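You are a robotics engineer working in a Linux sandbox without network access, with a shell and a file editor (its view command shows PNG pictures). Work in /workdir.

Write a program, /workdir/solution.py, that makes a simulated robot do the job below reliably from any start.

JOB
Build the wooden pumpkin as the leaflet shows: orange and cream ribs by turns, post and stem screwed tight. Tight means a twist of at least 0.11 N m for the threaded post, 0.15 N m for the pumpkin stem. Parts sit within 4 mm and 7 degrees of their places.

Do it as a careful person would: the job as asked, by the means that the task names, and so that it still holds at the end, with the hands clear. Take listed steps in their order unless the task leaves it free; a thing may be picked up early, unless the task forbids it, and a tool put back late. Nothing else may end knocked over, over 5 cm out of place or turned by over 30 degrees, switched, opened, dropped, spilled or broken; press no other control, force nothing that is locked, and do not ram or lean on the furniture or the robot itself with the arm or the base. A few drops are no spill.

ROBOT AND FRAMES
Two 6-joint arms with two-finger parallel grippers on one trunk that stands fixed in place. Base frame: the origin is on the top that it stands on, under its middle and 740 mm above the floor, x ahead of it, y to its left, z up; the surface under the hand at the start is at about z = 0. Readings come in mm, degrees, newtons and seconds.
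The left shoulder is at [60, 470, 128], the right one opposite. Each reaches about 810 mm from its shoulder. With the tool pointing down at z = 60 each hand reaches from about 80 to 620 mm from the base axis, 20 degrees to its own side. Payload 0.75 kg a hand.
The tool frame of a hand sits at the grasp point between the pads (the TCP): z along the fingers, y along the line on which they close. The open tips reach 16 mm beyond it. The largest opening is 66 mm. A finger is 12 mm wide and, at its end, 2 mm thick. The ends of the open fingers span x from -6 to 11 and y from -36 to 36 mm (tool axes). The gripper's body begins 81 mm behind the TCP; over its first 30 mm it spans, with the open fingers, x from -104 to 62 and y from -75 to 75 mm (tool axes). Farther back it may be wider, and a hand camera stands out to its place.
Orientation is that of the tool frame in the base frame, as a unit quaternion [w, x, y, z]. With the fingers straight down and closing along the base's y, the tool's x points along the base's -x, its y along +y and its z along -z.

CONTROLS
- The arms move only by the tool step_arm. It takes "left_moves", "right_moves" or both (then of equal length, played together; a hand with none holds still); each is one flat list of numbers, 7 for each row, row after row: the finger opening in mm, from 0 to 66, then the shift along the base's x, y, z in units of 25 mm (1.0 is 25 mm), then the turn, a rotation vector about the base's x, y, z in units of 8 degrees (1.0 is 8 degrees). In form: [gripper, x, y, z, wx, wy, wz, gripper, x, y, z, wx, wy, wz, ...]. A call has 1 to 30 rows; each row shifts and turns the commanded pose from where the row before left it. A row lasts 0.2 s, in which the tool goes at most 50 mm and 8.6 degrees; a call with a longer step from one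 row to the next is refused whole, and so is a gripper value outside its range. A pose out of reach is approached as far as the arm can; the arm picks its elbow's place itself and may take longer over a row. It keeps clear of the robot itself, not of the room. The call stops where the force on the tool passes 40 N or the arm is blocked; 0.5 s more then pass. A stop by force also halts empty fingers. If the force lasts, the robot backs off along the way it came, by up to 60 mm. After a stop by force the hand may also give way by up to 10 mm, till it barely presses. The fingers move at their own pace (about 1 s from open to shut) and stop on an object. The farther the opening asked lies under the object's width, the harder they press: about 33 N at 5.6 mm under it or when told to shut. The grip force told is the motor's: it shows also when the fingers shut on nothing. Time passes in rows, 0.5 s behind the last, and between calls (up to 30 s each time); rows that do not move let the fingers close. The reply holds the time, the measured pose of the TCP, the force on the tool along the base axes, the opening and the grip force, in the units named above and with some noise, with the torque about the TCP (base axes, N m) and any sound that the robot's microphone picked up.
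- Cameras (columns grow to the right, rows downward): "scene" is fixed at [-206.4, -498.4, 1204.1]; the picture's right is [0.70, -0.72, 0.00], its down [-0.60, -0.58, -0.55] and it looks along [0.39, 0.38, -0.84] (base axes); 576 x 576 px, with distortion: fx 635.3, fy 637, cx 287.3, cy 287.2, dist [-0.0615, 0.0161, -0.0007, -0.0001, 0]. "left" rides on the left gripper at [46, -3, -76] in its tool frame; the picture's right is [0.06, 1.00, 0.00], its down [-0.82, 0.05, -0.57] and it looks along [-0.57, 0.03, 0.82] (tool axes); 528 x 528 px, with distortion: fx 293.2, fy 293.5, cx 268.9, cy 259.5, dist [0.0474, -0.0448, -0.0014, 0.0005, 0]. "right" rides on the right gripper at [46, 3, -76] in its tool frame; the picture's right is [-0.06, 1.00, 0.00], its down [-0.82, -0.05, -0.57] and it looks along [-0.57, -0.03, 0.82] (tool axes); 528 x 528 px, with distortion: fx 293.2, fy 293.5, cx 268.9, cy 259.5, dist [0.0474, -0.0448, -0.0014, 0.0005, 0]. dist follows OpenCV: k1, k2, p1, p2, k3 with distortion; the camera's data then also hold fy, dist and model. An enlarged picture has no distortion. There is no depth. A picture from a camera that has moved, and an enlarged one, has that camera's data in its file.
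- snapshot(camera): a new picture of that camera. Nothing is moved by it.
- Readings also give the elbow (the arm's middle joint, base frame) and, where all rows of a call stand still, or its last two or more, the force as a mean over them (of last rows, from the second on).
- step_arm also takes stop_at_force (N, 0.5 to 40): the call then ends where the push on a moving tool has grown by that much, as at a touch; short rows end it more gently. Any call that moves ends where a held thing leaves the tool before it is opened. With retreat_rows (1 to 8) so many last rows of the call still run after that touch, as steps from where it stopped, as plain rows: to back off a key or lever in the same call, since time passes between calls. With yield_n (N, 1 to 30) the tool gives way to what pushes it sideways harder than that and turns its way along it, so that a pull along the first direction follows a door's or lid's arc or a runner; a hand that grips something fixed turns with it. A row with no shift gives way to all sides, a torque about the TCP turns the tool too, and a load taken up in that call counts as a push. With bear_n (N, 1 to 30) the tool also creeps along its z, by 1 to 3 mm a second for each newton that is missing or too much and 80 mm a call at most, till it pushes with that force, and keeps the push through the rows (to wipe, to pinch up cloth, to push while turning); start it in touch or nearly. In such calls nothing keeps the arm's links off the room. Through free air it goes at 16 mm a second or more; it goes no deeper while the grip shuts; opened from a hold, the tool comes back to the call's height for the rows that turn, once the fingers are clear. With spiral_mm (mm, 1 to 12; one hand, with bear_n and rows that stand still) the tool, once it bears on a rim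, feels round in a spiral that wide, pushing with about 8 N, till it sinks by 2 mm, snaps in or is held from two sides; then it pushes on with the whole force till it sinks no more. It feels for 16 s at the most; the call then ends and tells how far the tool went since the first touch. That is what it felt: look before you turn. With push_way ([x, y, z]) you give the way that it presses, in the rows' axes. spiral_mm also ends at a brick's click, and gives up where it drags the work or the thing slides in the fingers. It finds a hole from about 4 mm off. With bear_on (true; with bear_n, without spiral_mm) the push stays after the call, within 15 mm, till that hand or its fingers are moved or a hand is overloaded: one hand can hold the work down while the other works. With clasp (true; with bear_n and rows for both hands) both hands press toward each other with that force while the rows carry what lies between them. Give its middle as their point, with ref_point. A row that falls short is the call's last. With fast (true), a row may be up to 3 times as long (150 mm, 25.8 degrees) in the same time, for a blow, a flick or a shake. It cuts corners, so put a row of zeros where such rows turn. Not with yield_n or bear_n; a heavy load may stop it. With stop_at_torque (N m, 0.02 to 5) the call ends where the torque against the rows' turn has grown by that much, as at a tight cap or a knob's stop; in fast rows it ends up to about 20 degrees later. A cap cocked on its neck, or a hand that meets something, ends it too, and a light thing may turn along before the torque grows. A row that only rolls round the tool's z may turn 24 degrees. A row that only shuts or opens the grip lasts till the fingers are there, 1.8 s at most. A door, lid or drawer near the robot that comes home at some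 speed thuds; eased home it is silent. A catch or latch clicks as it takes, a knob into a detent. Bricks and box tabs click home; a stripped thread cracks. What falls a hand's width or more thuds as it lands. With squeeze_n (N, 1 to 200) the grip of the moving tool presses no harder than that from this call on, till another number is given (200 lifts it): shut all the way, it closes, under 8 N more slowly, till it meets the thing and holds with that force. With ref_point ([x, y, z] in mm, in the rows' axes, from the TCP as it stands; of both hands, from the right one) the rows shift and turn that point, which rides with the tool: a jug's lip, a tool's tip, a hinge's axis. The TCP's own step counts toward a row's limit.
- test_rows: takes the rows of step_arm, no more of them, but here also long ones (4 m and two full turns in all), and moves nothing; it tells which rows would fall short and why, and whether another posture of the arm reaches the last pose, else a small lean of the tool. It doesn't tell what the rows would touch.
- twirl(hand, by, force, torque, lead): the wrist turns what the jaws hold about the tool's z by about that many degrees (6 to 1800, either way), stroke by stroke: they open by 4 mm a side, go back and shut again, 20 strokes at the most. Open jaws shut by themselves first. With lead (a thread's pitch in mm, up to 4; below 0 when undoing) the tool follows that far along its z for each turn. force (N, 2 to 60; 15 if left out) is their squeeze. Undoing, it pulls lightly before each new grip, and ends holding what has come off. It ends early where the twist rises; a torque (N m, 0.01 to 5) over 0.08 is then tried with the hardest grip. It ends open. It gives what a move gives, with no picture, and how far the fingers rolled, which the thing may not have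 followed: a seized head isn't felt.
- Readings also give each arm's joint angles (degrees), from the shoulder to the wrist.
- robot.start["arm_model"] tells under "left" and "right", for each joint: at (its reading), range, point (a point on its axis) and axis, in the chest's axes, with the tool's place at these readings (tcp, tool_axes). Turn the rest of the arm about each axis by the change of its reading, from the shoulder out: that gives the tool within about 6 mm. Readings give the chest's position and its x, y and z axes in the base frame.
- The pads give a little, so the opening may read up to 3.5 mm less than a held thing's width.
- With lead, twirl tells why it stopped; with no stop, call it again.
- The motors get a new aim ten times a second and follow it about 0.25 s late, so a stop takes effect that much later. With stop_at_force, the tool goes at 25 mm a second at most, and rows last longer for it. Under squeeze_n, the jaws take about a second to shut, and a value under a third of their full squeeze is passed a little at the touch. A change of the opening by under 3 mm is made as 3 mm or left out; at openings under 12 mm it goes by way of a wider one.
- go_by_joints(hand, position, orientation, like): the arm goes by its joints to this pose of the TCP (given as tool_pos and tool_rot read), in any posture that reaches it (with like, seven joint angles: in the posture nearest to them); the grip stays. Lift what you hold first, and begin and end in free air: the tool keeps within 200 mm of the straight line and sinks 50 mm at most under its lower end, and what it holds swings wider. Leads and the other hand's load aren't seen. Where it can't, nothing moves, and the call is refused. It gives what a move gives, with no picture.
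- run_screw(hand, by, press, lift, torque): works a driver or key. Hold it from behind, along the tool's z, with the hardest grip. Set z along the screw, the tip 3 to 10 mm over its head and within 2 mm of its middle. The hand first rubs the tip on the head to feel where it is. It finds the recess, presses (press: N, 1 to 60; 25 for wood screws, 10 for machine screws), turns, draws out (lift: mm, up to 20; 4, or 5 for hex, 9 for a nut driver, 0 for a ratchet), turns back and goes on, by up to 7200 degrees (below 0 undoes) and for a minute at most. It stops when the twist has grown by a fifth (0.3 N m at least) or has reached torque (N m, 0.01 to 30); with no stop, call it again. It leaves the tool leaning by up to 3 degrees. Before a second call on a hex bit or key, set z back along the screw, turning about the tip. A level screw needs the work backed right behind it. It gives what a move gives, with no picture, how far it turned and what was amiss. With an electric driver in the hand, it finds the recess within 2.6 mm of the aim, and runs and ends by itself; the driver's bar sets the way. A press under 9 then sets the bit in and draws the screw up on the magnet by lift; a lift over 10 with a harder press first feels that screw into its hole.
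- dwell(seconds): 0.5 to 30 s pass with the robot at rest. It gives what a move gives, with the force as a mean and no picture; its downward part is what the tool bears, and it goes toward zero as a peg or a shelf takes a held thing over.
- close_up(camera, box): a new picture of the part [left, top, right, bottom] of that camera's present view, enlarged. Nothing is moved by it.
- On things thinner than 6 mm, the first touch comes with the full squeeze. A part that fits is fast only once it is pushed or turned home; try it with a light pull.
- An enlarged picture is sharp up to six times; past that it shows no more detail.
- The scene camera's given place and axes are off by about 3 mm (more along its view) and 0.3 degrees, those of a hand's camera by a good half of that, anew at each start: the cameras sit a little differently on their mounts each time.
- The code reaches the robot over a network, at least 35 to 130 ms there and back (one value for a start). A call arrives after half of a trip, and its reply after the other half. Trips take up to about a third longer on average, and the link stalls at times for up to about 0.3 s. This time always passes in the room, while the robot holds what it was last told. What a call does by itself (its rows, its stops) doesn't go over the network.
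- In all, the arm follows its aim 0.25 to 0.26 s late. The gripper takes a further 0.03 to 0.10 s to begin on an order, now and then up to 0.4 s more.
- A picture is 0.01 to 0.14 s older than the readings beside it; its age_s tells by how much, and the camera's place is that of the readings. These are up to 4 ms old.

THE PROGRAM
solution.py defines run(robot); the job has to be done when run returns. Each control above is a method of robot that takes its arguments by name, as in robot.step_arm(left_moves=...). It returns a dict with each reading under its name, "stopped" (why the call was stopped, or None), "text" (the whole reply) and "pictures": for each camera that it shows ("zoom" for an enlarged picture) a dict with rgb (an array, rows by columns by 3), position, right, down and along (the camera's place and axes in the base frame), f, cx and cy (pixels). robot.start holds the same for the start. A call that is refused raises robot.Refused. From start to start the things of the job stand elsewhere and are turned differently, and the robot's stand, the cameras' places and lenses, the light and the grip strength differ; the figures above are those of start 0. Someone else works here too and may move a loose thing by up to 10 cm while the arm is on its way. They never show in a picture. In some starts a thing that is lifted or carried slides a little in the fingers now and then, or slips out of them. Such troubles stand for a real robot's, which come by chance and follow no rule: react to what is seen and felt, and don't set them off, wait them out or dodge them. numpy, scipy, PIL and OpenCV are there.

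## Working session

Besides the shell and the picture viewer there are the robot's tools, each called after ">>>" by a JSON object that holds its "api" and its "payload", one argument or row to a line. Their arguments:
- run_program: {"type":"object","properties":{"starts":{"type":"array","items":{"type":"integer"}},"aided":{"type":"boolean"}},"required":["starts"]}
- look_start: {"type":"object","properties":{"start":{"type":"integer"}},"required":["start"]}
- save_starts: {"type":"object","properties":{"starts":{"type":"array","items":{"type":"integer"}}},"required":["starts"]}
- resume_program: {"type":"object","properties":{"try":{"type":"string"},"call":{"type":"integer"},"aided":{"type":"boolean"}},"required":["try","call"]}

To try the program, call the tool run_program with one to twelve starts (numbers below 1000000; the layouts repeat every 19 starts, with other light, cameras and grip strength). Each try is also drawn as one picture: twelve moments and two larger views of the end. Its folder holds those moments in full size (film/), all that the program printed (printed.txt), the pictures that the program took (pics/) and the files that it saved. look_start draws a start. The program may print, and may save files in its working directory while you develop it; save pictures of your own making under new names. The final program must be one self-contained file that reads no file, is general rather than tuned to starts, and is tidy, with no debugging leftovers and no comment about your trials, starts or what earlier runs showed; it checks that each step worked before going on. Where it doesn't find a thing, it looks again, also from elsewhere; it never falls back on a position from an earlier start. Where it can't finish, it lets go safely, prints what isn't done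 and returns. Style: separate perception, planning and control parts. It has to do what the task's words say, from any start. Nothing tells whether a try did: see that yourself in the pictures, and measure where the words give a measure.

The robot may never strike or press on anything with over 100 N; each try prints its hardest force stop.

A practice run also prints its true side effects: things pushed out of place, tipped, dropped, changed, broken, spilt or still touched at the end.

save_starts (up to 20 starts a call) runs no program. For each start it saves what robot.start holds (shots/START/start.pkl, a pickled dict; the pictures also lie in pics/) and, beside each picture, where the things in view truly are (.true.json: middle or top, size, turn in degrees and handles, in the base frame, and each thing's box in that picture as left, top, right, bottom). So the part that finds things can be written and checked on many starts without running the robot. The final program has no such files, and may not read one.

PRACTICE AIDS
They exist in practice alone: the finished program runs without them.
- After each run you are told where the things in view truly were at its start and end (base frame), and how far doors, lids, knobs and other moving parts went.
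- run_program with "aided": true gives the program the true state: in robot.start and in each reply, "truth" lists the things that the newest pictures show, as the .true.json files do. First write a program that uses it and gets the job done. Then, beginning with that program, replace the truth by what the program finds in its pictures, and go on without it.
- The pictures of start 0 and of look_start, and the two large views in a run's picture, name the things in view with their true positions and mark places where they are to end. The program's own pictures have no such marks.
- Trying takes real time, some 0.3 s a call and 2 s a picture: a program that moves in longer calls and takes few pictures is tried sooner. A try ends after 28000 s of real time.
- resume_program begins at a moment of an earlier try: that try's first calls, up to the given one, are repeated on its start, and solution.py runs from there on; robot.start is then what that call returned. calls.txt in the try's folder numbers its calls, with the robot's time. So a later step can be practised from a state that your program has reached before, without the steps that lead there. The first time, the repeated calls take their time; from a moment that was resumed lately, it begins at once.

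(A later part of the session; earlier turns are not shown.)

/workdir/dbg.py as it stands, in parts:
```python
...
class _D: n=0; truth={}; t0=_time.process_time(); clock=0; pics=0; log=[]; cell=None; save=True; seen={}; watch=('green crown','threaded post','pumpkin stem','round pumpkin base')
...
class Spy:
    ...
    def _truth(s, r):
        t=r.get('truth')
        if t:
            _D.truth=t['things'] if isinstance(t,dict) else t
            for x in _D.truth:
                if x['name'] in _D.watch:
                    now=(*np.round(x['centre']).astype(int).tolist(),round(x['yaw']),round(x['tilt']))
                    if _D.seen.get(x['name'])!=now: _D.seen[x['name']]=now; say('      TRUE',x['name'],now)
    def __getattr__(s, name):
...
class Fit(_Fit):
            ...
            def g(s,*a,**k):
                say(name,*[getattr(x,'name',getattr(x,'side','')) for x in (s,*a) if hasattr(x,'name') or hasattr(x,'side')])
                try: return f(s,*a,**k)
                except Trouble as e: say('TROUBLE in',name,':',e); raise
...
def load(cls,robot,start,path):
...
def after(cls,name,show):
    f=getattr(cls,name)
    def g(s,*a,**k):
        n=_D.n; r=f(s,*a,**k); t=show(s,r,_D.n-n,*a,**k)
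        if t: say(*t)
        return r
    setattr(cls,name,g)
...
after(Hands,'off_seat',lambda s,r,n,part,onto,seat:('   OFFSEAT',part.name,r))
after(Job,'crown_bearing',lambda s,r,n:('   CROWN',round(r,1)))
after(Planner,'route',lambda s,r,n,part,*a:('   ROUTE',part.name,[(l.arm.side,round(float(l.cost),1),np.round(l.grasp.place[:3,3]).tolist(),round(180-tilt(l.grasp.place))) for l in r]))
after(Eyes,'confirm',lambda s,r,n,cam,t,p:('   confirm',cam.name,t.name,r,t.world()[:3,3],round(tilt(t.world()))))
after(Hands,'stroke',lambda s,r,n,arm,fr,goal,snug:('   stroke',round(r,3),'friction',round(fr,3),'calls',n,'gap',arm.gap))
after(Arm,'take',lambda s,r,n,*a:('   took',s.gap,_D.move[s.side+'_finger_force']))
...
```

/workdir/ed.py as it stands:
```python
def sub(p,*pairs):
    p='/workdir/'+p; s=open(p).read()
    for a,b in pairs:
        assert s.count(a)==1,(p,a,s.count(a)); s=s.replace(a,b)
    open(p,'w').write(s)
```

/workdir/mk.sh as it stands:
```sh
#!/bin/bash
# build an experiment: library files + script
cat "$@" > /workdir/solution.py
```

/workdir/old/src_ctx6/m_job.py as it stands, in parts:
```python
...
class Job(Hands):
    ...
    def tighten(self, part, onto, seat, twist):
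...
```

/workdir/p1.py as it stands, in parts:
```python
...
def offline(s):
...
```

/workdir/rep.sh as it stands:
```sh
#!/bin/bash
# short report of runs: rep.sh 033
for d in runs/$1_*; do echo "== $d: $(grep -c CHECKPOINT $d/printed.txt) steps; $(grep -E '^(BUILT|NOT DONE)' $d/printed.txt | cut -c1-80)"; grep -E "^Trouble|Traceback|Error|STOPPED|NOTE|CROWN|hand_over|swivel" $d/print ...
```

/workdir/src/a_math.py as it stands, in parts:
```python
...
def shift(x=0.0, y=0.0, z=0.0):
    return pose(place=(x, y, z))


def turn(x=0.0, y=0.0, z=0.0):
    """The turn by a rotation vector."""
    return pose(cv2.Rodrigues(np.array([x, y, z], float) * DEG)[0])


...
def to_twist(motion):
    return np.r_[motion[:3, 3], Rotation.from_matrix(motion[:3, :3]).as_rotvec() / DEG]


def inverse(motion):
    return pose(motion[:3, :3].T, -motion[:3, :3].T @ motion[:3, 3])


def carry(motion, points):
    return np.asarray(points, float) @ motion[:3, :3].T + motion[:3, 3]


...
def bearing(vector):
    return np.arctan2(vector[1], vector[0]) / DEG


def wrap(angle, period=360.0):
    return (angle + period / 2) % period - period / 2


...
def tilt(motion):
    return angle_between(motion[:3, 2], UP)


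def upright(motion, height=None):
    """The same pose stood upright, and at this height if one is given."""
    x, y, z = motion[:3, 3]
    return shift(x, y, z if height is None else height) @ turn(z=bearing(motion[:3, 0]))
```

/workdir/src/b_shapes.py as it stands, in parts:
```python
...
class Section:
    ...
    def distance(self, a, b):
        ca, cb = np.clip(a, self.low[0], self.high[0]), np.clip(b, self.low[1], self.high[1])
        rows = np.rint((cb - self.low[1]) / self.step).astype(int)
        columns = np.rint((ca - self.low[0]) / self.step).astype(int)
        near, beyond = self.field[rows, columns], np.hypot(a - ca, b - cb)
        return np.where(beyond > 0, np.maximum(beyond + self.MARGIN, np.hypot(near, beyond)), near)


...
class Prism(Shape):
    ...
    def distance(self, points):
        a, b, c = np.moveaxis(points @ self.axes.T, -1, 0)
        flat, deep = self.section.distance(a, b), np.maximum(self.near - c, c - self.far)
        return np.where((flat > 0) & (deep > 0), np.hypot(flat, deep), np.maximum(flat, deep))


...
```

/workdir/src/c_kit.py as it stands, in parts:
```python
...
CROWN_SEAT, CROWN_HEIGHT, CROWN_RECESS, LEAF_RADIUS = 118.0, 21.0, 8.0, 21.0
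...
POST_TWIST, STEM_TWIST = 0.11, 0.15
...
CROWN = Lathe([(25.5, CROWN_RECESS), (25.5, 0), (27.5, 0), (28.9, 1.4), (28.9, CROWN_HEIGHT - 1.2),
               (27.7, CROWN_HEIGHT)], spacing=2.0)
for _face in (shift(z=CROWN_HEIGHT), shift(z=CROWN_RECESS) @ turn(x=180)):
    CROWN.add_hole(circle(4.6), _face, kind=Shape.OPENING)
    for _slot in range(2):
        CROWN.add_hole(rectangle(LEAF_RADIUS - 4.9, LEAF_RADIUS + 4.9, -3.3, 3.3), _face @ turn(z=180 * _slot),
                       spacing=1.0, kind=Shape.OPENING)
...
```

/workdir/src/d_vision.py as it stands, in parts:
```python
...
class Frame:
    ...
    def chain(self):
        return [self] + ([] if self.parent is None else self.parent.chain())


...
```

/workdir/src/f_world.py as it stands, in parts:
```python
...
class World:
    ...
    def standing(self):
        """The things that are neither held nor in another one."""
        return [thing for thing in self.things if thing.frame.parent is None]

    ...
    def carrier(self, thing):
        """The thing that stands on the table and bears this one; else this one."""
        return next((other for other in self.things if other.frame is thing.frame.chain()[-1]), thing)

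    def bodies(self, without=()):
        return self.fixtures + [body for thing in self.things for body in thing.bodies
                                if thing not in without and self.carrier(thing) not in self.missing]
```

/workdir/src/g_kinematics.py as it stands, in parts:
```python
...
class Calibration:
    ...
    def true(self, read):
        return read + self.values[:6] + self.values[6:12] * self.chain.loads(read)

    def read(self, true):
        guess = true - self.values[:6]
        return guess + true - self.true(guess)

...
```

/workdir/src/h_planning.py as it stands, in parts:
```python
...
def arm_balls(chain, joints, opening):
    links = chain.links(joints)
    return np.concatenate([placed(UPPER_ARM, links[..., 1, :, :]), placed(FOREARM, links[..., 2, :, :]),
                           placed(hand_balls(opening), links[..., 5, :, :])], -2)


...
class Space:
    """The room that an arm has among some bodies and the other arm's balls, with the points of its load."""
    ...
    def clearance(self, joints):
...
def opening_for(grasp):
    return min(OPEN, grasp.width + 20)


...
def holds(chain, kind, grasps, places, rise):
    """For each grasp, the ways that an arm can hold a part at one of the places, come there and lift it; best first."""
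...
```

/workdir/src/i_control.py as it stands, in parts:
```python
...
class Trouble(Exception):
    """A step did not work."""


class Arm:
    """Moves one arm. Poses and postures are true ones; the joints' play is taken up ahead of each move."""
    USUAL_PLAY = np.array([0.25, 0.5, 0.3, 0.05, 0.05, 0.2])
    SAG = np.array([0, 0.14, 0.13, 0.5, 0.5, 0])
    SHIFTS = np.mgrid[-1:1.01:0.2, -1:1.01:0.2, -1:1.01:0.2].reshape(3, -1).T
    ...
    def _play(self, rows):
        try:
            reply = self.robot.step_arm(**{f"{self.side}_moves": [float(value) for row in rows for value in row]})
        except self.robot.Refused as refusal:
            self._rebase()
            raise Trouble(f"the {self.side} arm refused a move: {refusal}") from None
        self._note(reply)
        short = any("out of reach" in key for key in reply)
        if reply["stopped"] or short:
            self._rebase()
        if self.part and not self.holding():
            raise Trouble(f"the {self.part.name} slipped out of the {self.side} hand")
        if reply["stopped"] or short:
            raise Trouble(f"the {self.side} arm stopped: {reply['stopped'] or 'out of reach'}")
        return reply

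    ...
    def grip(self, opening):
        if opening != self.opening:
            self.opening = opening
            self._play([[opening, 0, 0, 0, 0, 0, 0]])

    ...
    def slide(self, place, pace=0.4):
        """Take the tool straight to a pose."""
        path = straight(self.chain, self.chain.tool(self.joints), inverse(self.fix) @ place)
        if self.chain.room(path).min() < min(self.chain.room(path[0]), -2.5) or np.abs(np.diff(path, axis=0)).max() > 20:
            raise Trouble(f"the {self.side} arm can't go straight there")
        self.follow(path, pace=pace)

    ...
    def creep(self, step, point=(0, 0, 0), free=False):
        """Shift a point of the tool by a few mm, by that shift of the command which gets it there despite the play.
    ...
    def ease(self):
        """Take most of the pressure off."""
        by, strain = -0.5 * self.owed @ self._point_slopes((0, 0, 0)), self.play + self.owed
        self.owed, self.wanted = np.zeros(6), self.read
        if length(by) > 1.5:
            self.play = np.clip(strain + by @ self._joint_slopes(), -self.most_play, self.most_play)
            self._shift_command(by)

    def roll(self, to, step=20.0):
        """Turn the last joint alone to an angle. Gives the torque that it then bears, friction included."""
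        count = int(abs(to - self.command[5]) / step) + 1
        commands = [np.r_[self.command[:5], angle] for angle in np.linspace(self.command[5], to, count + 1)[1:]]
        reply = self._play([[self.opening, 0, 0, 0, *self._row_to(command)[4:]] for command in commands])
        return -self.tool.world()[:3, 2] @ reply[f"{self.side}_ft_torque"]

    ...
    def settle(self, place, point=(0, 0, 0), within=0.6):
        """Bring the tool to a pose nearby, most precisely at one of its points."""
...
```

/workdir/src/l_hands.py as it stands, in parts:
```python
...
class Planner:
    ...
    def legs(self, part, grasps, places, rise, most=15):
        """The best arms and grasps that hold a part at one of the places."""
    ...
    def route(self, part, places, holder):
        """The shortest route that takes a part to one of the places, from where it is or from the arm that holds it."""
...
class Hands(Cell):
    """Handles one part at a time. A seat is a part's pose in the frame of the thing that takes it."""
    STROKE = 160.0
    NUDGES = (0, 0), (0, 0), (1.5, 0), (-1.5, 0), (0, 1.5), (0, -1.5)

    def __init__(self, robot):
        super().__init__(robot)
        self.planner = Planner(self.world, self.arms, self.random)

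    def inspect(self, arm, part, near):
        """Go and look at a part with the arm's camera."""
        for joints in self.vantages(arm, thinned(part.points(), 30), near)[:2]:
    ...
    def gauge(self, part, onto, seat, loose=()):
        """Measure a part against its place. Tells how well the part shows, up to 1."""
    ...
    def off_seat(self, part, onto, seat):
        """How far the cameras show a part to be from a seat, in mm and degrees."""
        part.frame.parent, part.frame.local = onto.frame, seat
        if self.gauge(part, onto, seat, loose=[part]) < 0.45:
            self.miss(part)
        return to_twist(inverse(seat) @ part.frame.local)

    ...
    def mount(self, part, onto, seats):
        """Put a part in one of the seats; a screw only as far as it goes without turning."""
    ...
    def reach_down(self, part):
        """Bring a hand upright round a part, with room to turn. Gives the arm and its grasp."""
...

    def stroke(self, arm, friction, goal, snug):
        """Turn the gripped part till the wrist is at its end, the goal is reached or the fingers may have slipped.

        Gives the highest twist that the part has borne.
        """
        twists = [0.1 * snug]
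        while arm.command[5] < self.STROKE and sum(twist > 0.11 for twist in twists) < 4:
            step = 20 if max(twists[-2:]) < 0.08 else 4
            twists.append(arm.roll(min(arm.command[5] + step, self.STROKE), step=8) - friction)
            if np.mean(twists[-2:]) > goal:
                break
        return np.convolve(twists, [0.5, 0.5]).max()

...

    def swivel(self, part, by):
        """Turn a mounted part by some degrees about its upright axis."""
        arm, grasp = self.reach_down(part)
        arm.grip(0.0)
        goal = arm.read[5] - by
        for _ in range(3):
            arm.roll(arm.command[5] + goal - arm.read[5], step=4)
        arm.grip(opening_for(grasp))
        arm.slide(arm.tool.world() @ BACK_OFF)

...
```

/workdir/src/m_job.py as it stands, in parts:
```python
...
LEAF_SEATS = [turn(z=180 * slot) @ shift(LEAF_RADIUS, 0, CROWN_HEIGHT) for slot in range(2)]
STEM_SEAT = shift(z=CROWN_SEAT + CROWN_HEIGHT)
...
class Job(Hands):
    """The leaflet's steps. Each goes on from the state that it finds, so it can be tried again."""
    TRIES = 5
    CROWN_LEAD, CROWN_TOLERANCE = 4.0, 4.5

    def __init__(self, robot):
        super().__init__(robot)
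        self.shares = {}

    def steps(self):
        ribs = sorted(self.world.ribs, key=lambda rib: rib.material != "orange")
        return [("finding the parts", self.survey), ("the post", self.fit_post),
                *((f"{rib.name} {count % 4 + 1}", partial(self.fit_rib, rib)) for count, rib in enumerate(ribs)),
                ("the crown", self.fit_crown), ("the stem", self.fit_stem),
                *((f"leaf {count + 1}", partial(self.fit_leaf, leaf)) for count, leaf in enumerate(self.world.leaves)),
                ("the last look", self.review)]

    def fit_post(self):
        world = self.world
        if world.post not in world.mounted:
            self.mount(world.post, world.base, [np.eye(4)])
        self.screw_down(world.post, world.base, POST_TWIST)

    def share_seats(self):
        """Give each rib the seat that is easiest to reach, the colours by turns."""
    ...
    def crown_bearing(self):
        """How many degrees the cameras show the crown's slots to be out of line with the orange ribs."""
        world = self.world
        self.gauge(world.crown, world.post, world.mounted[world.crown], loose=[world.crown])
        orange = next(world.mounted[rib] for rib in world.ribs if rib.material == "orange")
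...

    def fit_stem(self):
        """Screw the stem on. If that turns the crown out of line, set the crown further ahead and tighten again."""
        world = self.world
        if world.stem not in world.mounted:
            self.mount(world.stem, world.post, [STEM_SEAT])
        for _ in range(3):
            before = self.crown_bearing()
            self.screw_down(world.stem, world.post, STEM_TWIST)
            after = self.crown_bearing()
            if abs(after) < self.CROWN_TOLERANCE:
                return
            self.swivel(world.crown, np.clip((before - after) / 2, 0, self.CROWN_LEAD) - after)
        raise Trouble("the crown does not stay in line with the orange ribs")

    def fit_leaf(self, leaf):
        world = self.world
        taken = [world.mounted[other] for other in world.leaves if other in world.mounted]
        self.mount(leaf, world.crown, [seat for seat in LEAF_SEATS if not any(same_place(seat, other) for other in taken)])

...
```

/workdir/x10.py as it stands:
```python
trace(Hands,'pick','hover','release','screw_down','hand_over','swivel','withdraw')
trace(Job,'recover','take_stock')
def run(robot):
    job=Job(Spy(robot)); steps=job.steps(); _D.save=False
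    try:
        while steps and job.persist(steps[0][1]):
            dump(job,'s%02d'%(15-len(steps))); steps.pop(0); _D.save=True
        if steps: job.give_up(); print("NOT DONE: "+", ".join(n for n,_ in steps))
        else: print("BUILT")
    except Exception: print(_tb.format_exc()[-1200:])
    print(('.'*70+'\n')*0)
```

View /workdir/m.png

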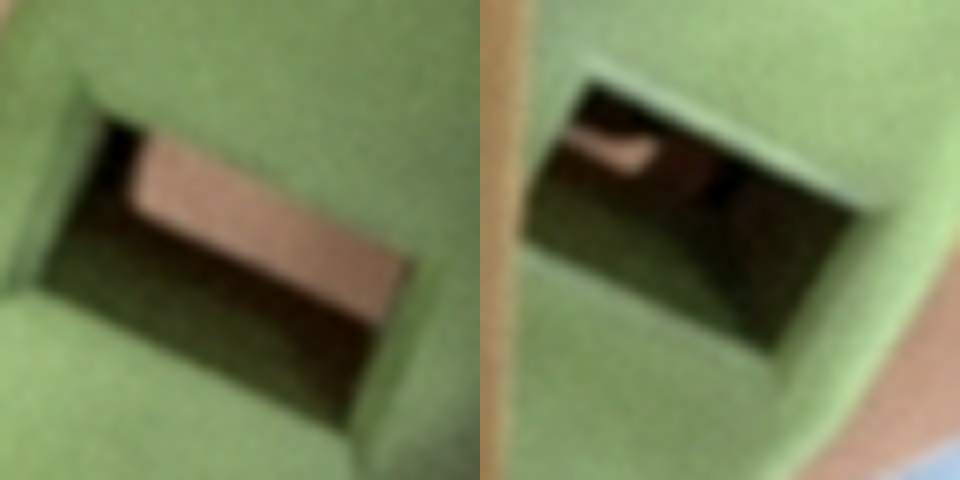

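```bash
cd /workdir && python3 -c "
import json,glob
t=json.load(open(glob.glob('shots/0/pics/*scene.true.json')[0]))
for x in t['things']: print(x['name'],x['size'])" | sort | uniq; grep -h took runs/03[23]_*/printed.txt | awk '{print $(NF-1)}' | tr '\n' ' '; cat src/e_search.py
```

```text
cream rib [100.0, 6.0, 144.0]
green crown [58.0, 58.0, 21.0]
long rib rack [220.0, 100.0, 22.0]
orange rib [100.0, 6.0, 144.0]
pumpkin stem [25.0, 24.0, 44.0]
round pumpkin base [195.0, 195.0, 38.0]
short rib rack [180.0, 100.0, 22.0]
threaded post [20.0, 20.0, 150.0]
wooden leaf [55.0, 6.0, 67.0]
18.2 5.1 5.3 5.3 5.3 5.3 5.3 5.3 5.3 57.3 22.5 4.6 4.6 18.5 5.0 5.0 5.0 5.0 5.0 5.2 5.2 4.8 56.9 56.8 18.6 5.3 5.2 5.3 5.3 5.2 5.2 5.3 5.3 5.0 56.8 22.4 18.4 18.6 18.4 5.1 4.9 5.3 5.3 5.1 5.3 4.9 5.3 5.3 57.2 57.2 18.4 5.1 5.3 5.1 5.3 5.3 5.3 5.1 5.3 56.4 20.7 18.6 5.1 5.1 5.1 5.1 5.1 5.1 5.1 5.1 57.0 21.4 4.5 4.5 18.4 5.0 5.0 5.0 5.0 5.0 5.0 5.0 5.0 5.0 57.0 22.4 4.4 4.4 # =====================================================================================
# Perception: searching a picture for a thing by its colour and outline
# =====================================================================================

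def first(items):
    return items[0]


def thinned(values, most):
    return values[np.linspace(0, len(values) - 1, min(most, len(values))).astype(int)]


class Search:
    """Rates poses of a frame by whether its bodies' colours show inside their outlines and not just outside."""

    def __init__(self, view, frame, bodies, unseen=None, taken=None):
        """`unseen` marks the pixels that an arm may cover, `taken` those that other things account for."""
        self.view, self.bodies = view, bodies
        self.offsets = [inverse(frame.world()) @ body.world() for body in bodies]
        self.unseen = np.zeros(view.rgb.shape[:2], np.float32) if unseen is None else unseen.astype(np.float32)
        self.masks = {body.material: view.mask(body.material) * (1 if taken is None else ~taken) for body in bodies}

    def rate(self, places, blur):
        """Scores, up to 1, for poses that all look much the same from the camera; `blur` is their spacing."""
        view, typical, scores, weights = self.view, places[len(places) // 2], [], []
        for body, offset in zip(self.bodies, self.offsets):
            shape, own = body.shape, typical @ offset
            index, across, outer = edges_seen(shape, carry(inverse(own), view.eye()))
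            edge, across = thinned(shape.points[index[outer]], 40), thinned(across[outer], 40)
            margin = max(blur, 1.5 / view.scale(carry(own, shape.middle)))
            inside = np.r_[edge - min(margin, (shape.high - shape.low).min() / 2) * across, thinned(shape.skin, 20)]
            points = carry(offset, np.r_[inside, edge + 1.3 * margin * across])
            pixels = view.project(points @ np.swapaxes(places[:, :3, :3], 1, 2) + places[:, None, :3, 3])
            likeness = sample(self.masks[body.material], pixels)
            counts = view.contains(pixels, 0) * np.maximum(1 - sample(self.unseen, pixels), likeness)
            means = [(likeness * counts)[:, part].sum(1) / (0.75 * counts[:, part].sum(1) + 0.25 * count)
                     for part, count in ((slice(len(inside)), len(inside)), (slice(len(inside), None), len(edge) + 1))]
            scores.append(means[0] * (1 - means[1]))
            weights.append(np.sqrt(shape.radius))
        return np.average(scores, 0, weights)

    def on_ground(self, rests, spots, step):
        """Scores and poses, best first, among the poses `rests` moved to the `spots`, which are `step` apart."""
        view, body, found = self.view, self.bodies[0], []
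        middle = carry(rests[0] @ self.offsets[0], body.shape.middle)
        width = int(np.clip(1.2 * body.shape.radius * view.scale(spots.mean(0)), 3, 99))
        pixels = view.project(spots + middle * UP)
        likely = sample(cv2.blur(self.masks[body.material], (width, width)), pixels) > 0.08
        spots = spots[likely & view.contains(pixels, -width)]
        tiles = np.round(spots[:, :2] / (0.3 * view.eye()[2]))
        for tile in np.unique(tiles, axis=0):
            near = spots[(tiles == tile).all(1)]
            for rest in rests:
                places = np.repeat(rest[None], len(near), 0)
                places[:, :3, 3] += near
                scores = self.rate(places, 0.6 * step)
                found.append((scores.max(), places[scores.argmax()]))
        found.sort(key=first, reverse=True)
        sides_up = {tuple(place[2].round(1)): place for _, place in found[::-1]}
        places = distinct([place for _, place in found[:5]] + list(sides_up.values()))
        steps = [step / 2, step / 2, 0, 0, 0, 6 * (len(rests) > 1)]
        return sorted((polish([self], place, steps, pose(place[:3, :3].T)) for place in places), key=first, reverse=True)


def polish(searches, place, steps, pivot=np.eye(4), rounds=3):
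    """Improve a pose by ever smaller `steps` along and about the axes of `pivot`, a pose in its own frame."""
    steps = np.array(steps, float)
    twists = np.array(list(itertools.product(*((-1, 0, 1) if step else (0,) for step in steps))))
    for _ in range(rounds):
        moves = np.array([pivot @ from_twist(twist * steps) @ inverse(pivot) for twist in twists])
        for _ in range(4):
            scores = np.mean([search.rate(place @ moves, 0.7 * steps[:3].max()) for search in searches], 0)
            if scores.max() <= scores[len(moves) // 2]:
                break
            place = place @ moves[scores.argmax()]
        steps /= 2
    return scores.max(), place


def distinct(places):
    """These poses without those that are nearly the same as an earlier one."""
    return [place for count, place in enumerate(places)
            if all(length(to_twist(inverse(other) @ place)) > 6 for other in places[:count])]


def ground_spots(middle, half_sizes, step):
    xs, ys = (np.arange(-(half // step), half // step + 1) * step + at for at, half in zip(middle, half_sizes))
    return np.stack(np.broadcast_arrays(xs[:, None], ys, 0.0), -1).reshape(-1, 3)


def slot_bearing(view, place, radius, heights, count):
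    """The turn about z that puts the x axis of `place` on one of `count` evenly spread holes."""
    angles, height = np.arange(0, 360, 1.0), max(heights, key=lambda height: height * place[2, 2])
    ring = np.c_[np.cos(angles * DEG), np.sin(angles * DEG), 0 * angles]
    pixels = view.project(np.array([ring * radius * part + height * UP for part in (0.88, 1, 1.12)]), place)
    colours = sample(view.features, pixels)
    around = np.median([np.roll(colours, round(by / radius), 1) for by in np.linspace(-700, 700, 9)], 0)
    odd = np.minimum(length(colours - around), 0.6) * view.contains(pixels)
    folded = odd.mean(0).reshape(count, -1).mean(0)
    return float(np.argmax(sum(np.roll(folded, by) for by in range(-int(160 / radius), int(160 / radius) + 1))))


def find_leaflet(view, unseen):
    """The outline of all the ground that the leaflet covers in this view, if it shows."""
    step = 5.0
    spots = ground_spots((550, 0), (200, 500), step)
    pixels = view.project(spots)
    light = view.features[..., 0] > view.table_colour[0] + 0.1
    paper = (sample(view.mask("paper") * (light & ~unseen), pixels) > 0.5) & view.contains(pixels)
    paper = paper.reshape(len(np.unique(spots[:, 0])), -1).astype(np.uint8)
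    count, labels, sizes, _ = cv2.connectedComponentsWithStats(cv2.morphologyEx(paper, cv2.MORPH_OPEN, np.ones((4, 4))))
    large = [k for k in range(1, count) if sizes[k, cv2.CC_STAT_AREA] * step ** 2 > 3000]
    if not large:
        return None
    return cv2.convexHull(spots[np.isin(labels, large).ravel(), :2].astype(np.float32))[:, 0].astype(float)
```

```bash
cd /workdir && cp -r src old/src_ctx7 && cat > e1.py <<'EOF'
from ed import sub
sub('src/c_kit.py',
("""for _face in (shift(z=CROWN_HEIGHT), shift(z=CROWN_RECESS) @ turn(x=180)):""","""for _face in (shift(z=CROWN_HEIGHT - 0.8), shift(z=CROWN_RECESS) @ turn(x=180)):"""),
("LEAF_RADIUS + 4.9, -3.3, 3.3)","LEAF_RADIUS + 4.9, -2.8, 2.8)"))
sub('src/i_control.py',
('''    """A step did not work."""

''','''    """A step did not work."""


class Stop(Trouble):
    """The robot has ended a move early."""

'''),
("""raise Trouble(f"the {self.side} arm stopped:""","""raise Stop(f"the {self.side} arm stopped:"""))
s=open('src/l_hands.py').read()
a=s.index("    def stroke(self"); b=s.index("    def swivel(self")
s=s[:a]+'''    def stroke(self, arm, friction):
        """Turn the gripped part till the wrist is at its end; once it turns hard, only a little further.

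        Gives the highest twist that the part has borne, and whether it turned hard.
        """
        twists, end, hard = [0.0], self.STROKE, False
        while arm.command[5] < end and np.mean(twists[-2:]) < self.FULL_TWIST:
            step = 4 if hard or len(twists) < 4 or max(twists[-2:]) > 0.08 else 20
            try:
                twists.append(arm.roll(min(arm.command[5] + step, end), step=8) - friction)
            except Stop:
                hard = True
                break
            if np.mean(twists[-2:]) > 0.1:
                end, hard = min(end, arm.command[5] + 16), True
        return np.convolve(twists, [0.5, 0.5]).max(), hard

    def screw_down(self, part, onto):
        """Turn a mounted part till it bears the full twist, or the fingers keep slipping, or the base turns along.

        Gives the highest twist that it has borne.
        """
        seat, borne, hard_strokes = self.world.mounted[part], 0.0, 0
        arm, grasp = self.reach_down(part)
        arm.roll(-self.STROKE)
        friction = np.mean([arm.roll(arm.command[5] + 4) for _ in range(8)][1:])
        base, hard = self.world.base.world(), False
        for _ in range(12):
            arm.roll(-40 + 9 * hard_strokes if hard else -self.STROKE)
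            self.gauge(part, onto, seat, loose=[part])
            if abs(to_twist(inverse(base) @ self.world.base.world())[5]) > 6:
                break
            tool = upright(part.world()) @ grasp.place
            arm.settle(tool @ turn(z=bearing((inverse(tool) @ arm.tool.world())[:3, 0])), within=0.7)
            arm.grip(0.0)
            arm.creep((0, 0, -3))
            twist, hard = self.stroke(arm, friction)
            borne, hard_strokes = max(borne, twist), hard_strokes + 1 if hard else 0
            arm.ease()
            arm.grip(opening_for(grasp))
            if borne >= self.FULL_TWIST or hard_strokes == 4:
                break
        arm.slide(arm.tool.world() @ BACK_OFF)
        if borne < 0.1 or self.off_seat(part, onto, seat)[2] > 2.5:
            raise Trouble(f"the {part.name} does not screw down")
        return borne

'''+s[b:]
s=s.replace("    STROKE = 160.0\n","    STROKE, FULL_TWIST = 160.0, 0.21\n")
open('src/l_hands.py','w').write(s)
s=open('src/m_job.py').read()
a=s.index("    def fit_stem(self"); b=s.index("    def fit_leaf(self")
s=s[:a]+'''    def line_up_crown(self, lead=0.0):
        """Turn the crown where it is out of line. Once it is clamped the post turns with it, so no more than needed."""
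        for _ in range(3):
            off = self.crown_bearing() - lead
            if abs(off) < self.CROWN_TOLERANCE:
                return
            self.swivel(self.world.crown, np.sign(off) - off)
        raise Trouble("the crown does not stay in line with the orange ribs")

    def fit_stem(self):
        world = self.world
        if world.stem not in world.mounted:
            self.mount(world.stem, world.post, [STEM_SEAT])
            self.line_up_crown(self.CROWN_LEAD)
        self.tighten(world.stem, world.post, STEM_TWIST)

'''+s[b:]
open('src/m_job.py','w').write(s)
sub('src/m_job.py',
("CROWN_LEAD, CROWN_TOLERANCE = 4.0, 4.5","CROWN_LEAD, CROWN_TOLERANCE = 3.0, 4.0"),
("        self.shares = {}\n\n    def steps","        self.shares, self.doubts = {}, []\n\n    def steps"),
("""("the stem", self.fit_stem),
""","""("the stem", self.fit_stem), ("lining up the crown", self.line_up_crown),
"""),
("""    def fit_post(self):""",'''    def tighten(self, part, onto, twist):
        borne = self.screw_down(part, onto)
        if borne < twist:
            self.doubts.append(f"the {part.name} may not be tight: it was felt to bear only {borne:.2f} N m")

    def fit_post(self):'''),
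("self.screw_down(world.post, world.base, POST_TWIST)","self.tighten(world.post, world.base, POST_TWIST)"))
sub('dbg.py',
("after(Hands,'stroke',lambda s,r,n,arm,fr,goal,snug:('   stroke',round(r,3),'friction'","after(Hands,'stroke',lambda s,r,n,arm,fr:('   stroke',round(r[0],3),r[1],'friction'"),
("now=(*np.round(x['centre']).astype(int).tolist(),round(x['yaw']),round(x['tilt']))\n                    if _D.seen.get(x['name'])!=now:","now=(*np.round(x['centre']).astype(int).tolist(),round(x['yaw']),round(x['tilt'])); old=_D.seen.get(x['name'],(9999,)*5)\n                    if now[3]!=old[3] or np.abs(np.subtract(now,old)).max()>1:"),
("after(Job,'crown_bearing',lambda s,r,n:('   CROWN',round(r,1)))","""def _yaw(n): return next((t['yaw'] for t in _D.truth if t['name']==n),np.nan)
def _true_crown(): return wrap(_yaw('green crown')-_yaw('orange rib'),90)
after(Job,'crown_bearing',lambda s,r,n:('   CROWN',round(r,1),'true',_true_crown()))
after(Hands,'screw_down',lambda s,r,n,part,*a:('   SCREWED',part.name,round(r,3)))"""))
EOF
python3 e1.py; sed -i 's/dump(job,.s%02d.%(15-len(steps)))/dump(job,"s%02d"%(16-len(steps)))/' x10.py; sed -i 's/CROWN|hand_over/CROWN|SCREWED|hand_over/' rep.sh; cat p1.py
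```

```text
import sys,time; exec(''.join(open(f).read() for f in sorted(__import__('glob').glob('src/[a-y]_*.py'))))
import pickle,glob,json
np.set_printoptions(precision=2,suppress=True,linewidth=200)
def say(*a): print(*a)
class R: pass
def offline(s):
    r=R(); r.start=pickle.load(open(f'shots/{s}/start.pkl','rb')); c=Job(r); w=c.world
    T=[t for f in glob.glob(f'shots/{s}/pics/*.true.json') for t in json.load(open(f))['things']]
    names={'round pumpkin base':w.base,'long rib rack':w.holders[0],'short rib rack':w.holders[1],'leaf block':w.holders[2],'green crown':w.crown,'pumpkin stem':w.stem}
    for t in T:
        if t['name'] in names:
            W=shift(*t['centre'])@turn(z=t['yaw']); n=t['name']
            names[n].frame.local=W@shift(z=5) if 'base' in n else W@turn(z=-90)@shift(z=-11) if 'rack' in n or 'block' in n else W@shift(z=-t['size'][2]/2)
            if names[n] in w.missing: w.missing.remove(names[n])
    return c
if __name__=='__main__':
  for s in map(int,sys.argv[1:]):
    c=offline(s); w=c.world; t0=time.time(); out=[]
    print('start',s,w.base.world()[:2,3],'missing',[t.name for t in w.missing])
    def do(part,onto,seats):
        if w.carrier(part) in w.missing: out.append(part.name+':?')
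        else:
            p=c.plan(part,[onto.world()@x for x in seats]); out.append(f"{part.name}:{p.arm and p.arm.side[0]}{p.cost:.1f}/{p.grasp and 180-tilt(p.grasp.place) or 0:.0f}")
        part.frame.parent,part.frame.local=onto.frame,seats[0]
        if part in w.missing: w.missing.remove(part)
        if part.kind.round: out.append(str([round(float(min((h.cost for h in holds(a.chain,part.kind,part.kind.grasps[:1],[shift(z=5)@part.world()],0)[0]),default=np.inf)),1) for a in c.arms]))
    do(w.post,w.base,[np.eye(4)])
    sl=c.share_slots()
    for r in sorted(w.ribs,key=lambda r:r.material!='orange'): do(r,w.base,[SLOTS[sl[r]]])
    do(w.crown,w.post,[turn(z=45*sl[r])@shift(z=118) for r in w.ribs if r.material=='orange'])
    do(w.stem,w.post,[shift(z=139)])
    for k,l in enumerate(w.leaves): do(l,w.crown,[turn(z=180*k)@shift(21,0,21)])
    print(' '.join(out).replace('orange rib','o').replace('cream rib','c'),f'{time.time()-t0:.0f}s')
```

```bash
cd /workdir && python3 - <<'EOF'
from ed import sub
sub('src/m_job.py',("""            self.line_up_crown(self.CROWN_LEAD)
        self.tighten""","""        self.line_up_crown(self.CROWN_LEAD)
        self.tighten"""))
s=open('p1.py').read(); s=s[:s.index("if __name__")]+'''if __name__=='__main__':
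  for s in map(int,sys.argv[1:]):
    c=offline(s); w=c.world; t0=time.time(); out=[]
    def do(part,onto,seats):
        if w.carrier(part) in w.missing: out.append(part.name+':?')
        else:
            try:
                r=c.planner.route(part,[onto.world()@x for x in seats],None); out.append(f"{part.name}:"+'>'.join(f"{p.arm.side[0]}{p.cost:.1f}/{180-tilt(p.grasp.place):.0f}" for p in r))
            except Trouble as e: out.append(part.name+':FAIL')
        part.frame.parent,part.frame.local=onto.frame,seats[0]; w.mounted[part]=seats[0]
        if part in w.missing: w.missing.remove(part)
        if part.kind.round or part is w.crown: down(part)
    def down(part):
        out.append(str([(l.arm.side[0],round(float(l.cost),1)) for l in c.planner.legs(part,[g for g in part.kind.grasps if g.cost==0],[part.world()],LIFT)[:1]]))
    do(w.post,w.base,[np.eye(4)])
    sl=c.share_seats()
    for r in sorted(w.ribs,key=lambda r:r.material!='orange'): do(r,w.base,[sl[r]])
    do(w.crown,w.post,[turn(z=bearing(sl[r][:3,3])+3)@shift(z=118) for r in w.ribs if r.material=='orange'])
    do(w.stem,w.post,[shift(z=139)]); down(w.crown)
    for k,l in enumerate(w.leaves): do(l,w.crown,[LEAF_SEATS[k]])
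    print(s,' '.join(out).replace('orange rib:','').replace('cream rib:',''),f'{time.time()-t0:.0f}s',flush=True)
'''
open('p1.py','w').write(s)
EOF
(python3 p1.py 0 1 2 3 4 5 6 7 8 9 > o1.txt 2>&1 &  python3 p1.py 10 11 12 13 14 15 16 17 18 > o2.txt 2>&1; wait); cat o1.txt o2.txt; ./mk.sh src/[a-y]_*.py dbg.py x10.py
```

```text
0 post:l1.0/10 [('r', 1.3)] l0.6/10 l1.9/20 r0.7/10 r1.7/20 l1.3/0 l0.9/10 r0.7/10 r2.3/20 crown:l2.3/15 [('r', 2.5)] stem:r2.0/30 [('r', 1.3)] [('r', 2.5)] leaf:? leaf:? 0s
1 post:l0.9/20 [('r', 1.1)] l1.9/20 l0.7/20 r1.2/0 r0.6/10 l0.5/10 l1.9/10 r0.7/0 r1.5/10 crown:l3.2/15 [('r', 2.3)] stem:r1.0/10 [('r', 1.1)] [('r', 2.3)] leaf:? leaf:? 0s
2 post:l1.4/20 [('r', 0.5)] l2.8/0 l0.5/10 r0.7/10 r0.5/0 l1.1/10 l5.6/30 r1.3/10 r1.0/0 crown:l3.9/15 [('r', 1.7)] stem:r0.6/0 [('r', 0.5)] [('r', 1.7)] leaf:? leaf:? 1s
3 post:l1.0/20 [('r', 1.3)] l0.9/10 l2.2/10 r1.7/20 r0.4/10 l2.8/20 l1.0/10 r0.9/10 r1.0/10 crown:l3.4/15 [('r', 2.5)] stem:r1.3/20 [('r', 1.3)] [('r', 2.5)] leaf:? leaf:? 1s
4 post:l1.5/20 [('r', 1.5)] l3.8/20 l0.8/20 r0.8/10 r2.9/10 l0.8/10 l2.7/10 r0.4/10 r2.2/10 crown:l2.9/15 [('r', 2.6)] stem:r1.3/20 [('r', 1.5)] [('r', 2.6)] leaf:? leaf:? 0s
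5 post:l2.2/30 [('r', 1.5)] l0.9/20 l4.6/30 r0.6/10 r3.3/10 l7.6/30 l1.9/20 r1.1/10 r2.9/10 crown:l4.2/30 [('r', 2.7)] stem:r1.4/20 [('r', 1.5)] [('r', 2.7)] leaf:? leaf:? 0s
6 post:l2.1/30 [('r', 1.0)] l1.0/20 l3.7/30 ? ? l5.9/30 l1.8/20 ? ? crown:l3.5/15 [('r', 2.1)] stem:FAIL [('r', 1.0)] [('r', 2.1)] leaf:r2.2/0 leaf:r1.1/10 1s
7 post:? [('r', 0.5)] ? ? r1.0/0 r1.2/10 ? ? r0.7/10 r0.5/0 crown:l3.7/30 [('r', 1.6)] stem:r2.0/30 [('r', 0.5)] [('r', 1.6)] leaf:r0.3/0 leaf:r1.7/20 0s
8 post:? [('r', 1.5)] ? ? r1.8/0 r1.8/20 ? ? r1.0/10 r1.2/10 crown:l2.7/15 [('r', 2.7)] stem:r1.5/20 [('r', 1.5)] [('r', 2.7)] leaf:r0.6/10 leaf:r2.0/20 0s
9 post:l1.4/10 [('r', 1.2)] l0.6/10 l2.3/10 ? ? l2.9/20 l2.2/10 ? ? crown:l2.7/15 [('r', 2.4)] stem:r1.0/20 [('r', 1.2)] [('r', 2.4)] leaf:r2.2/10 leaf:r1.5/10 0s
10 post:l1.3/20 [('r', 0.9)] l1.6/0 l2.0/10 ? ? l3.7/20 l2.8/10 ? ? crown:l3.3/15 [('r', 2.1)] stem:r0.8/10 [('r', 0.9)] [('r', 2.1)] leaf:r1.7/0 leaf:r1.2/10 0s
11 post:l0.9/20 [('r', 1.2)] l1.6/20 l0.4/10 ? ? l2.4/20 l0.9/10 ? ? crown:l2.5/15 [('r', 2.4)] stem:r1.4/20 [('r', 1.2)] [('r', 2.4)] leaf:r1.5/20 leaf:r0.8/10 1s
12 post:l1.6/20 [('r', 1.3)] l0.7/10 l3.0/10 r1.5/10 r0.7/0 l1.5/0 l2.2/0 r0.4/10 r2.1/10 crown:l2.8/15 [('r', 2.4)] stem:r1.0/10 [('r', 1.3)] [('r', 2.4)] leaf:? leaf:? 0s
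13 post:l1.5/20 [('r', 2.1)] l2.5/30 l1.2/20 r1.4/20 r0.9/10 l0.9/10 l3.1/10 r2.8/10 r0.5/10 crown:l2.9/30 [('r', 3.2)] stem:r1.3/20 [('r', 2.1)] [('r', 3.2)] leaf:? leaf:? 0s
14 post:l2.0/30 [('r', 2.6)] l1.1/30>r3.9/45 l1.4/20 r2.7/0 r0.8/10 l1.1/20 l5.4/30 r0.0/0>l11.2/70>r3.3/20 r0.6/10 crown:l4.2/30 [('r', 3.7)] stem:r1.4/30 [('r', 2.6)] [('r', 3.7)] leaf:? leaf:? 1s
15 post:l1.2/20 [('r', 0.6)] l5.2/20 l1.5/0 r1.3/0 r1.3/10 l2.2/10 l0.4/10 r0.6/0 r0.6/0 crown:l2.6/15 [('r', 1.8)] stem:r0.8/10 [('r', 0.6)] [('r', 1.8)] leaf:r0.9/10 leaf:r1.6/20 0s
16 post:? [('r', 0.3)] ? ? r1.3/0 r0.7/10 ? ? r0.2/0 r0.7/0 crown:l3.0/15 [('r', 1.5)] stem:r1.0/10 [('r', 0.3)] [('r', 1.5)] leaf:r0.3/0 leaf:r1.2/20 0s
17 post:? [('r', 1.1)] ? ? r1.7/10 r2.0/10 ? ? r1.3/10 r0.6/0 crown:l2.3/15 [('r', 2.3)] stem:r1.0/10 [('r', 1.1)] [('r', 2.3)] leaf:r1.1/0 leaf:r2.2/20 0s
18 post:l1.4/20 [('l', 2.8)] l3.9/30 l0.9/20 r1.6/20 r3.6/30 l3.9/20 l0.9/10 r1.5/20 r6.0/30 crown:l3.0/15 [('l', 4.0)] stem:r2.4/30 [('l', 2.8)] [('l', 4.0)] leaf:? leaf:? 0s
```

```bash
cd /workdir && cat > p2.py <<'EOF'
exec(open('p1.py').read().split("if __name__")[0])
c=offline(6); w=c.world
print([(t.name,t.world()[:3,3]) for t in w.standing()], [t.name for t in w.missing])
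for r,seat in zip(w.ribs,RIB_SEATS): r.frame.parent,r.frame.local=w.base.frame,seat
w.post.frame.parent,w.post.frame.local=w.base.frame,np.eye(4)
w.crown.frame.parent,w.crown.frame.local=w.post.frame,shift(z=118)
part=w.stem; kind=part.kind; bodies=w.bodies(without=[part])
for arm in c.arms:
    for g,ch in zip(kind.grasps,holds(arm.chain,kind,kind.grasps,[part.world()],LIFT)):
        if ch:
            sp=Space(arm.chain,opening_for(g),bodies,())
            room=sp.clearance(np.concatenate([h.joints[:2] for h in ch])).reshape(-1,2).min(1)
            print(arm.side,round(180-tilt(g.place)),len(ch),room.max().round(1),round(ch[0].cost,1))
EOF
python3 p2.py
```

```text
[('base', array([229., -83.,  24.])), ('long rack', array([400., 324.,   0.])), ('short rack', array([0., 0., 0.])), ('leaf block', array([ 245., -301.,    0.])), ('crown', array([233. , 145. ,   0.5])), ('stem', array([ 245., -214.,    0.]))] ['short rack']
left 60 1 -42.0 1.8
left 60 1 -42.0 1.7
left 75 2 -65.7 2.3
left 75 2 -43.6 2.9
left 90 1 -98.0 3.6
left 90 1 -56.5 5.0
right 0 23 -9.6 0.0
right 0 23 -9.6 0.0
right 10 23 1.2 0.0
right 10 22 -11.2 0.0
right 20 23 2.0 0.0
right 20 22 -6.2 0.4
right 30 18 2.1 0.0
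right 30 16 1.6 0.9
right 60 16 -29.6 0.1
right 60 12 -1.9 1.5
right 75 9 -65.7 0.3
right 75 5 -26.4 1.7
right 90 7 -98.0 0.4
right 90 4 -49.0 2.1
right 105 5 -135.1 0.9
right 105 3 -89.7 3.7
```

```bash
cd /workdir && cat >> p2.py <<'EOF'
arm=c.arms[1]
for g,ch in zip(kind.grasps,holds(arm.chain,kind,kind.grasps,[part.world()],LIFT)):
    if ch and 15<180-tilt(g.place)<35:
        sp=Space(arm.chain,opening_for(g),bodies,())
        room=sp.clearance(np.concatenate([h.joints[:2] for h in ch])).reshape(-1,2).min(1); h=ch[room.argmax()]
        balls=arm_balls(arm.chain,h.joints[0],opening_for(g)); res=[]
        for t in w.things:
            if t is part or w.carrier(t) in w.missing: continue
            d=t.body.shape.distance(carry(inverse(t.world()),balls[:,:3]))-balls[:,3]; res.append((d.min().round(1),t.name,carry(inverse(arm.chain.tool(h.joints[0])),balls[d.argmin(),:3]).round()))
        print(round(180-tilt(g.place)),sorted(res,key=first)[:3])
EOF
python3 p2.py | tail -4
```

```text
20 [(np.float64(2.0), 'orange rib', array([ 12., -34., -41.])), (np.float64(6.2), 'leaf', array([ -89.,   10., -113.])), (np.float64(11.1), 'leaf', array([ -89.,  -10., -113.]))]
20 [(np.float64(-6.2), 'orange rib', array([-12.,  34., -41.])), (np.float64(0.7), 'leaf', array([ 49.,   0., -81.])), (np.float64(9.9), 'orange rib', array([ -89.,   10., -113.]))]
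30 [(np.float64(2.1), 'leaf', array([-15., -63., -88.])), (np.float64(7.4), 'leaf block', array([ -9., -29., -17.])), (np.float64(10.1), 'leaf', array([-15., -63., -88.]))]
30 [(np.float64(1.6), 'leaf', array([ 13.,  63., -88.])), (np.float64(7.4), 'leaf block', array([  9.,  29., -17.])), (np.float64(8.8), 'orange rib', array([-15., -63., -88.]))]
```

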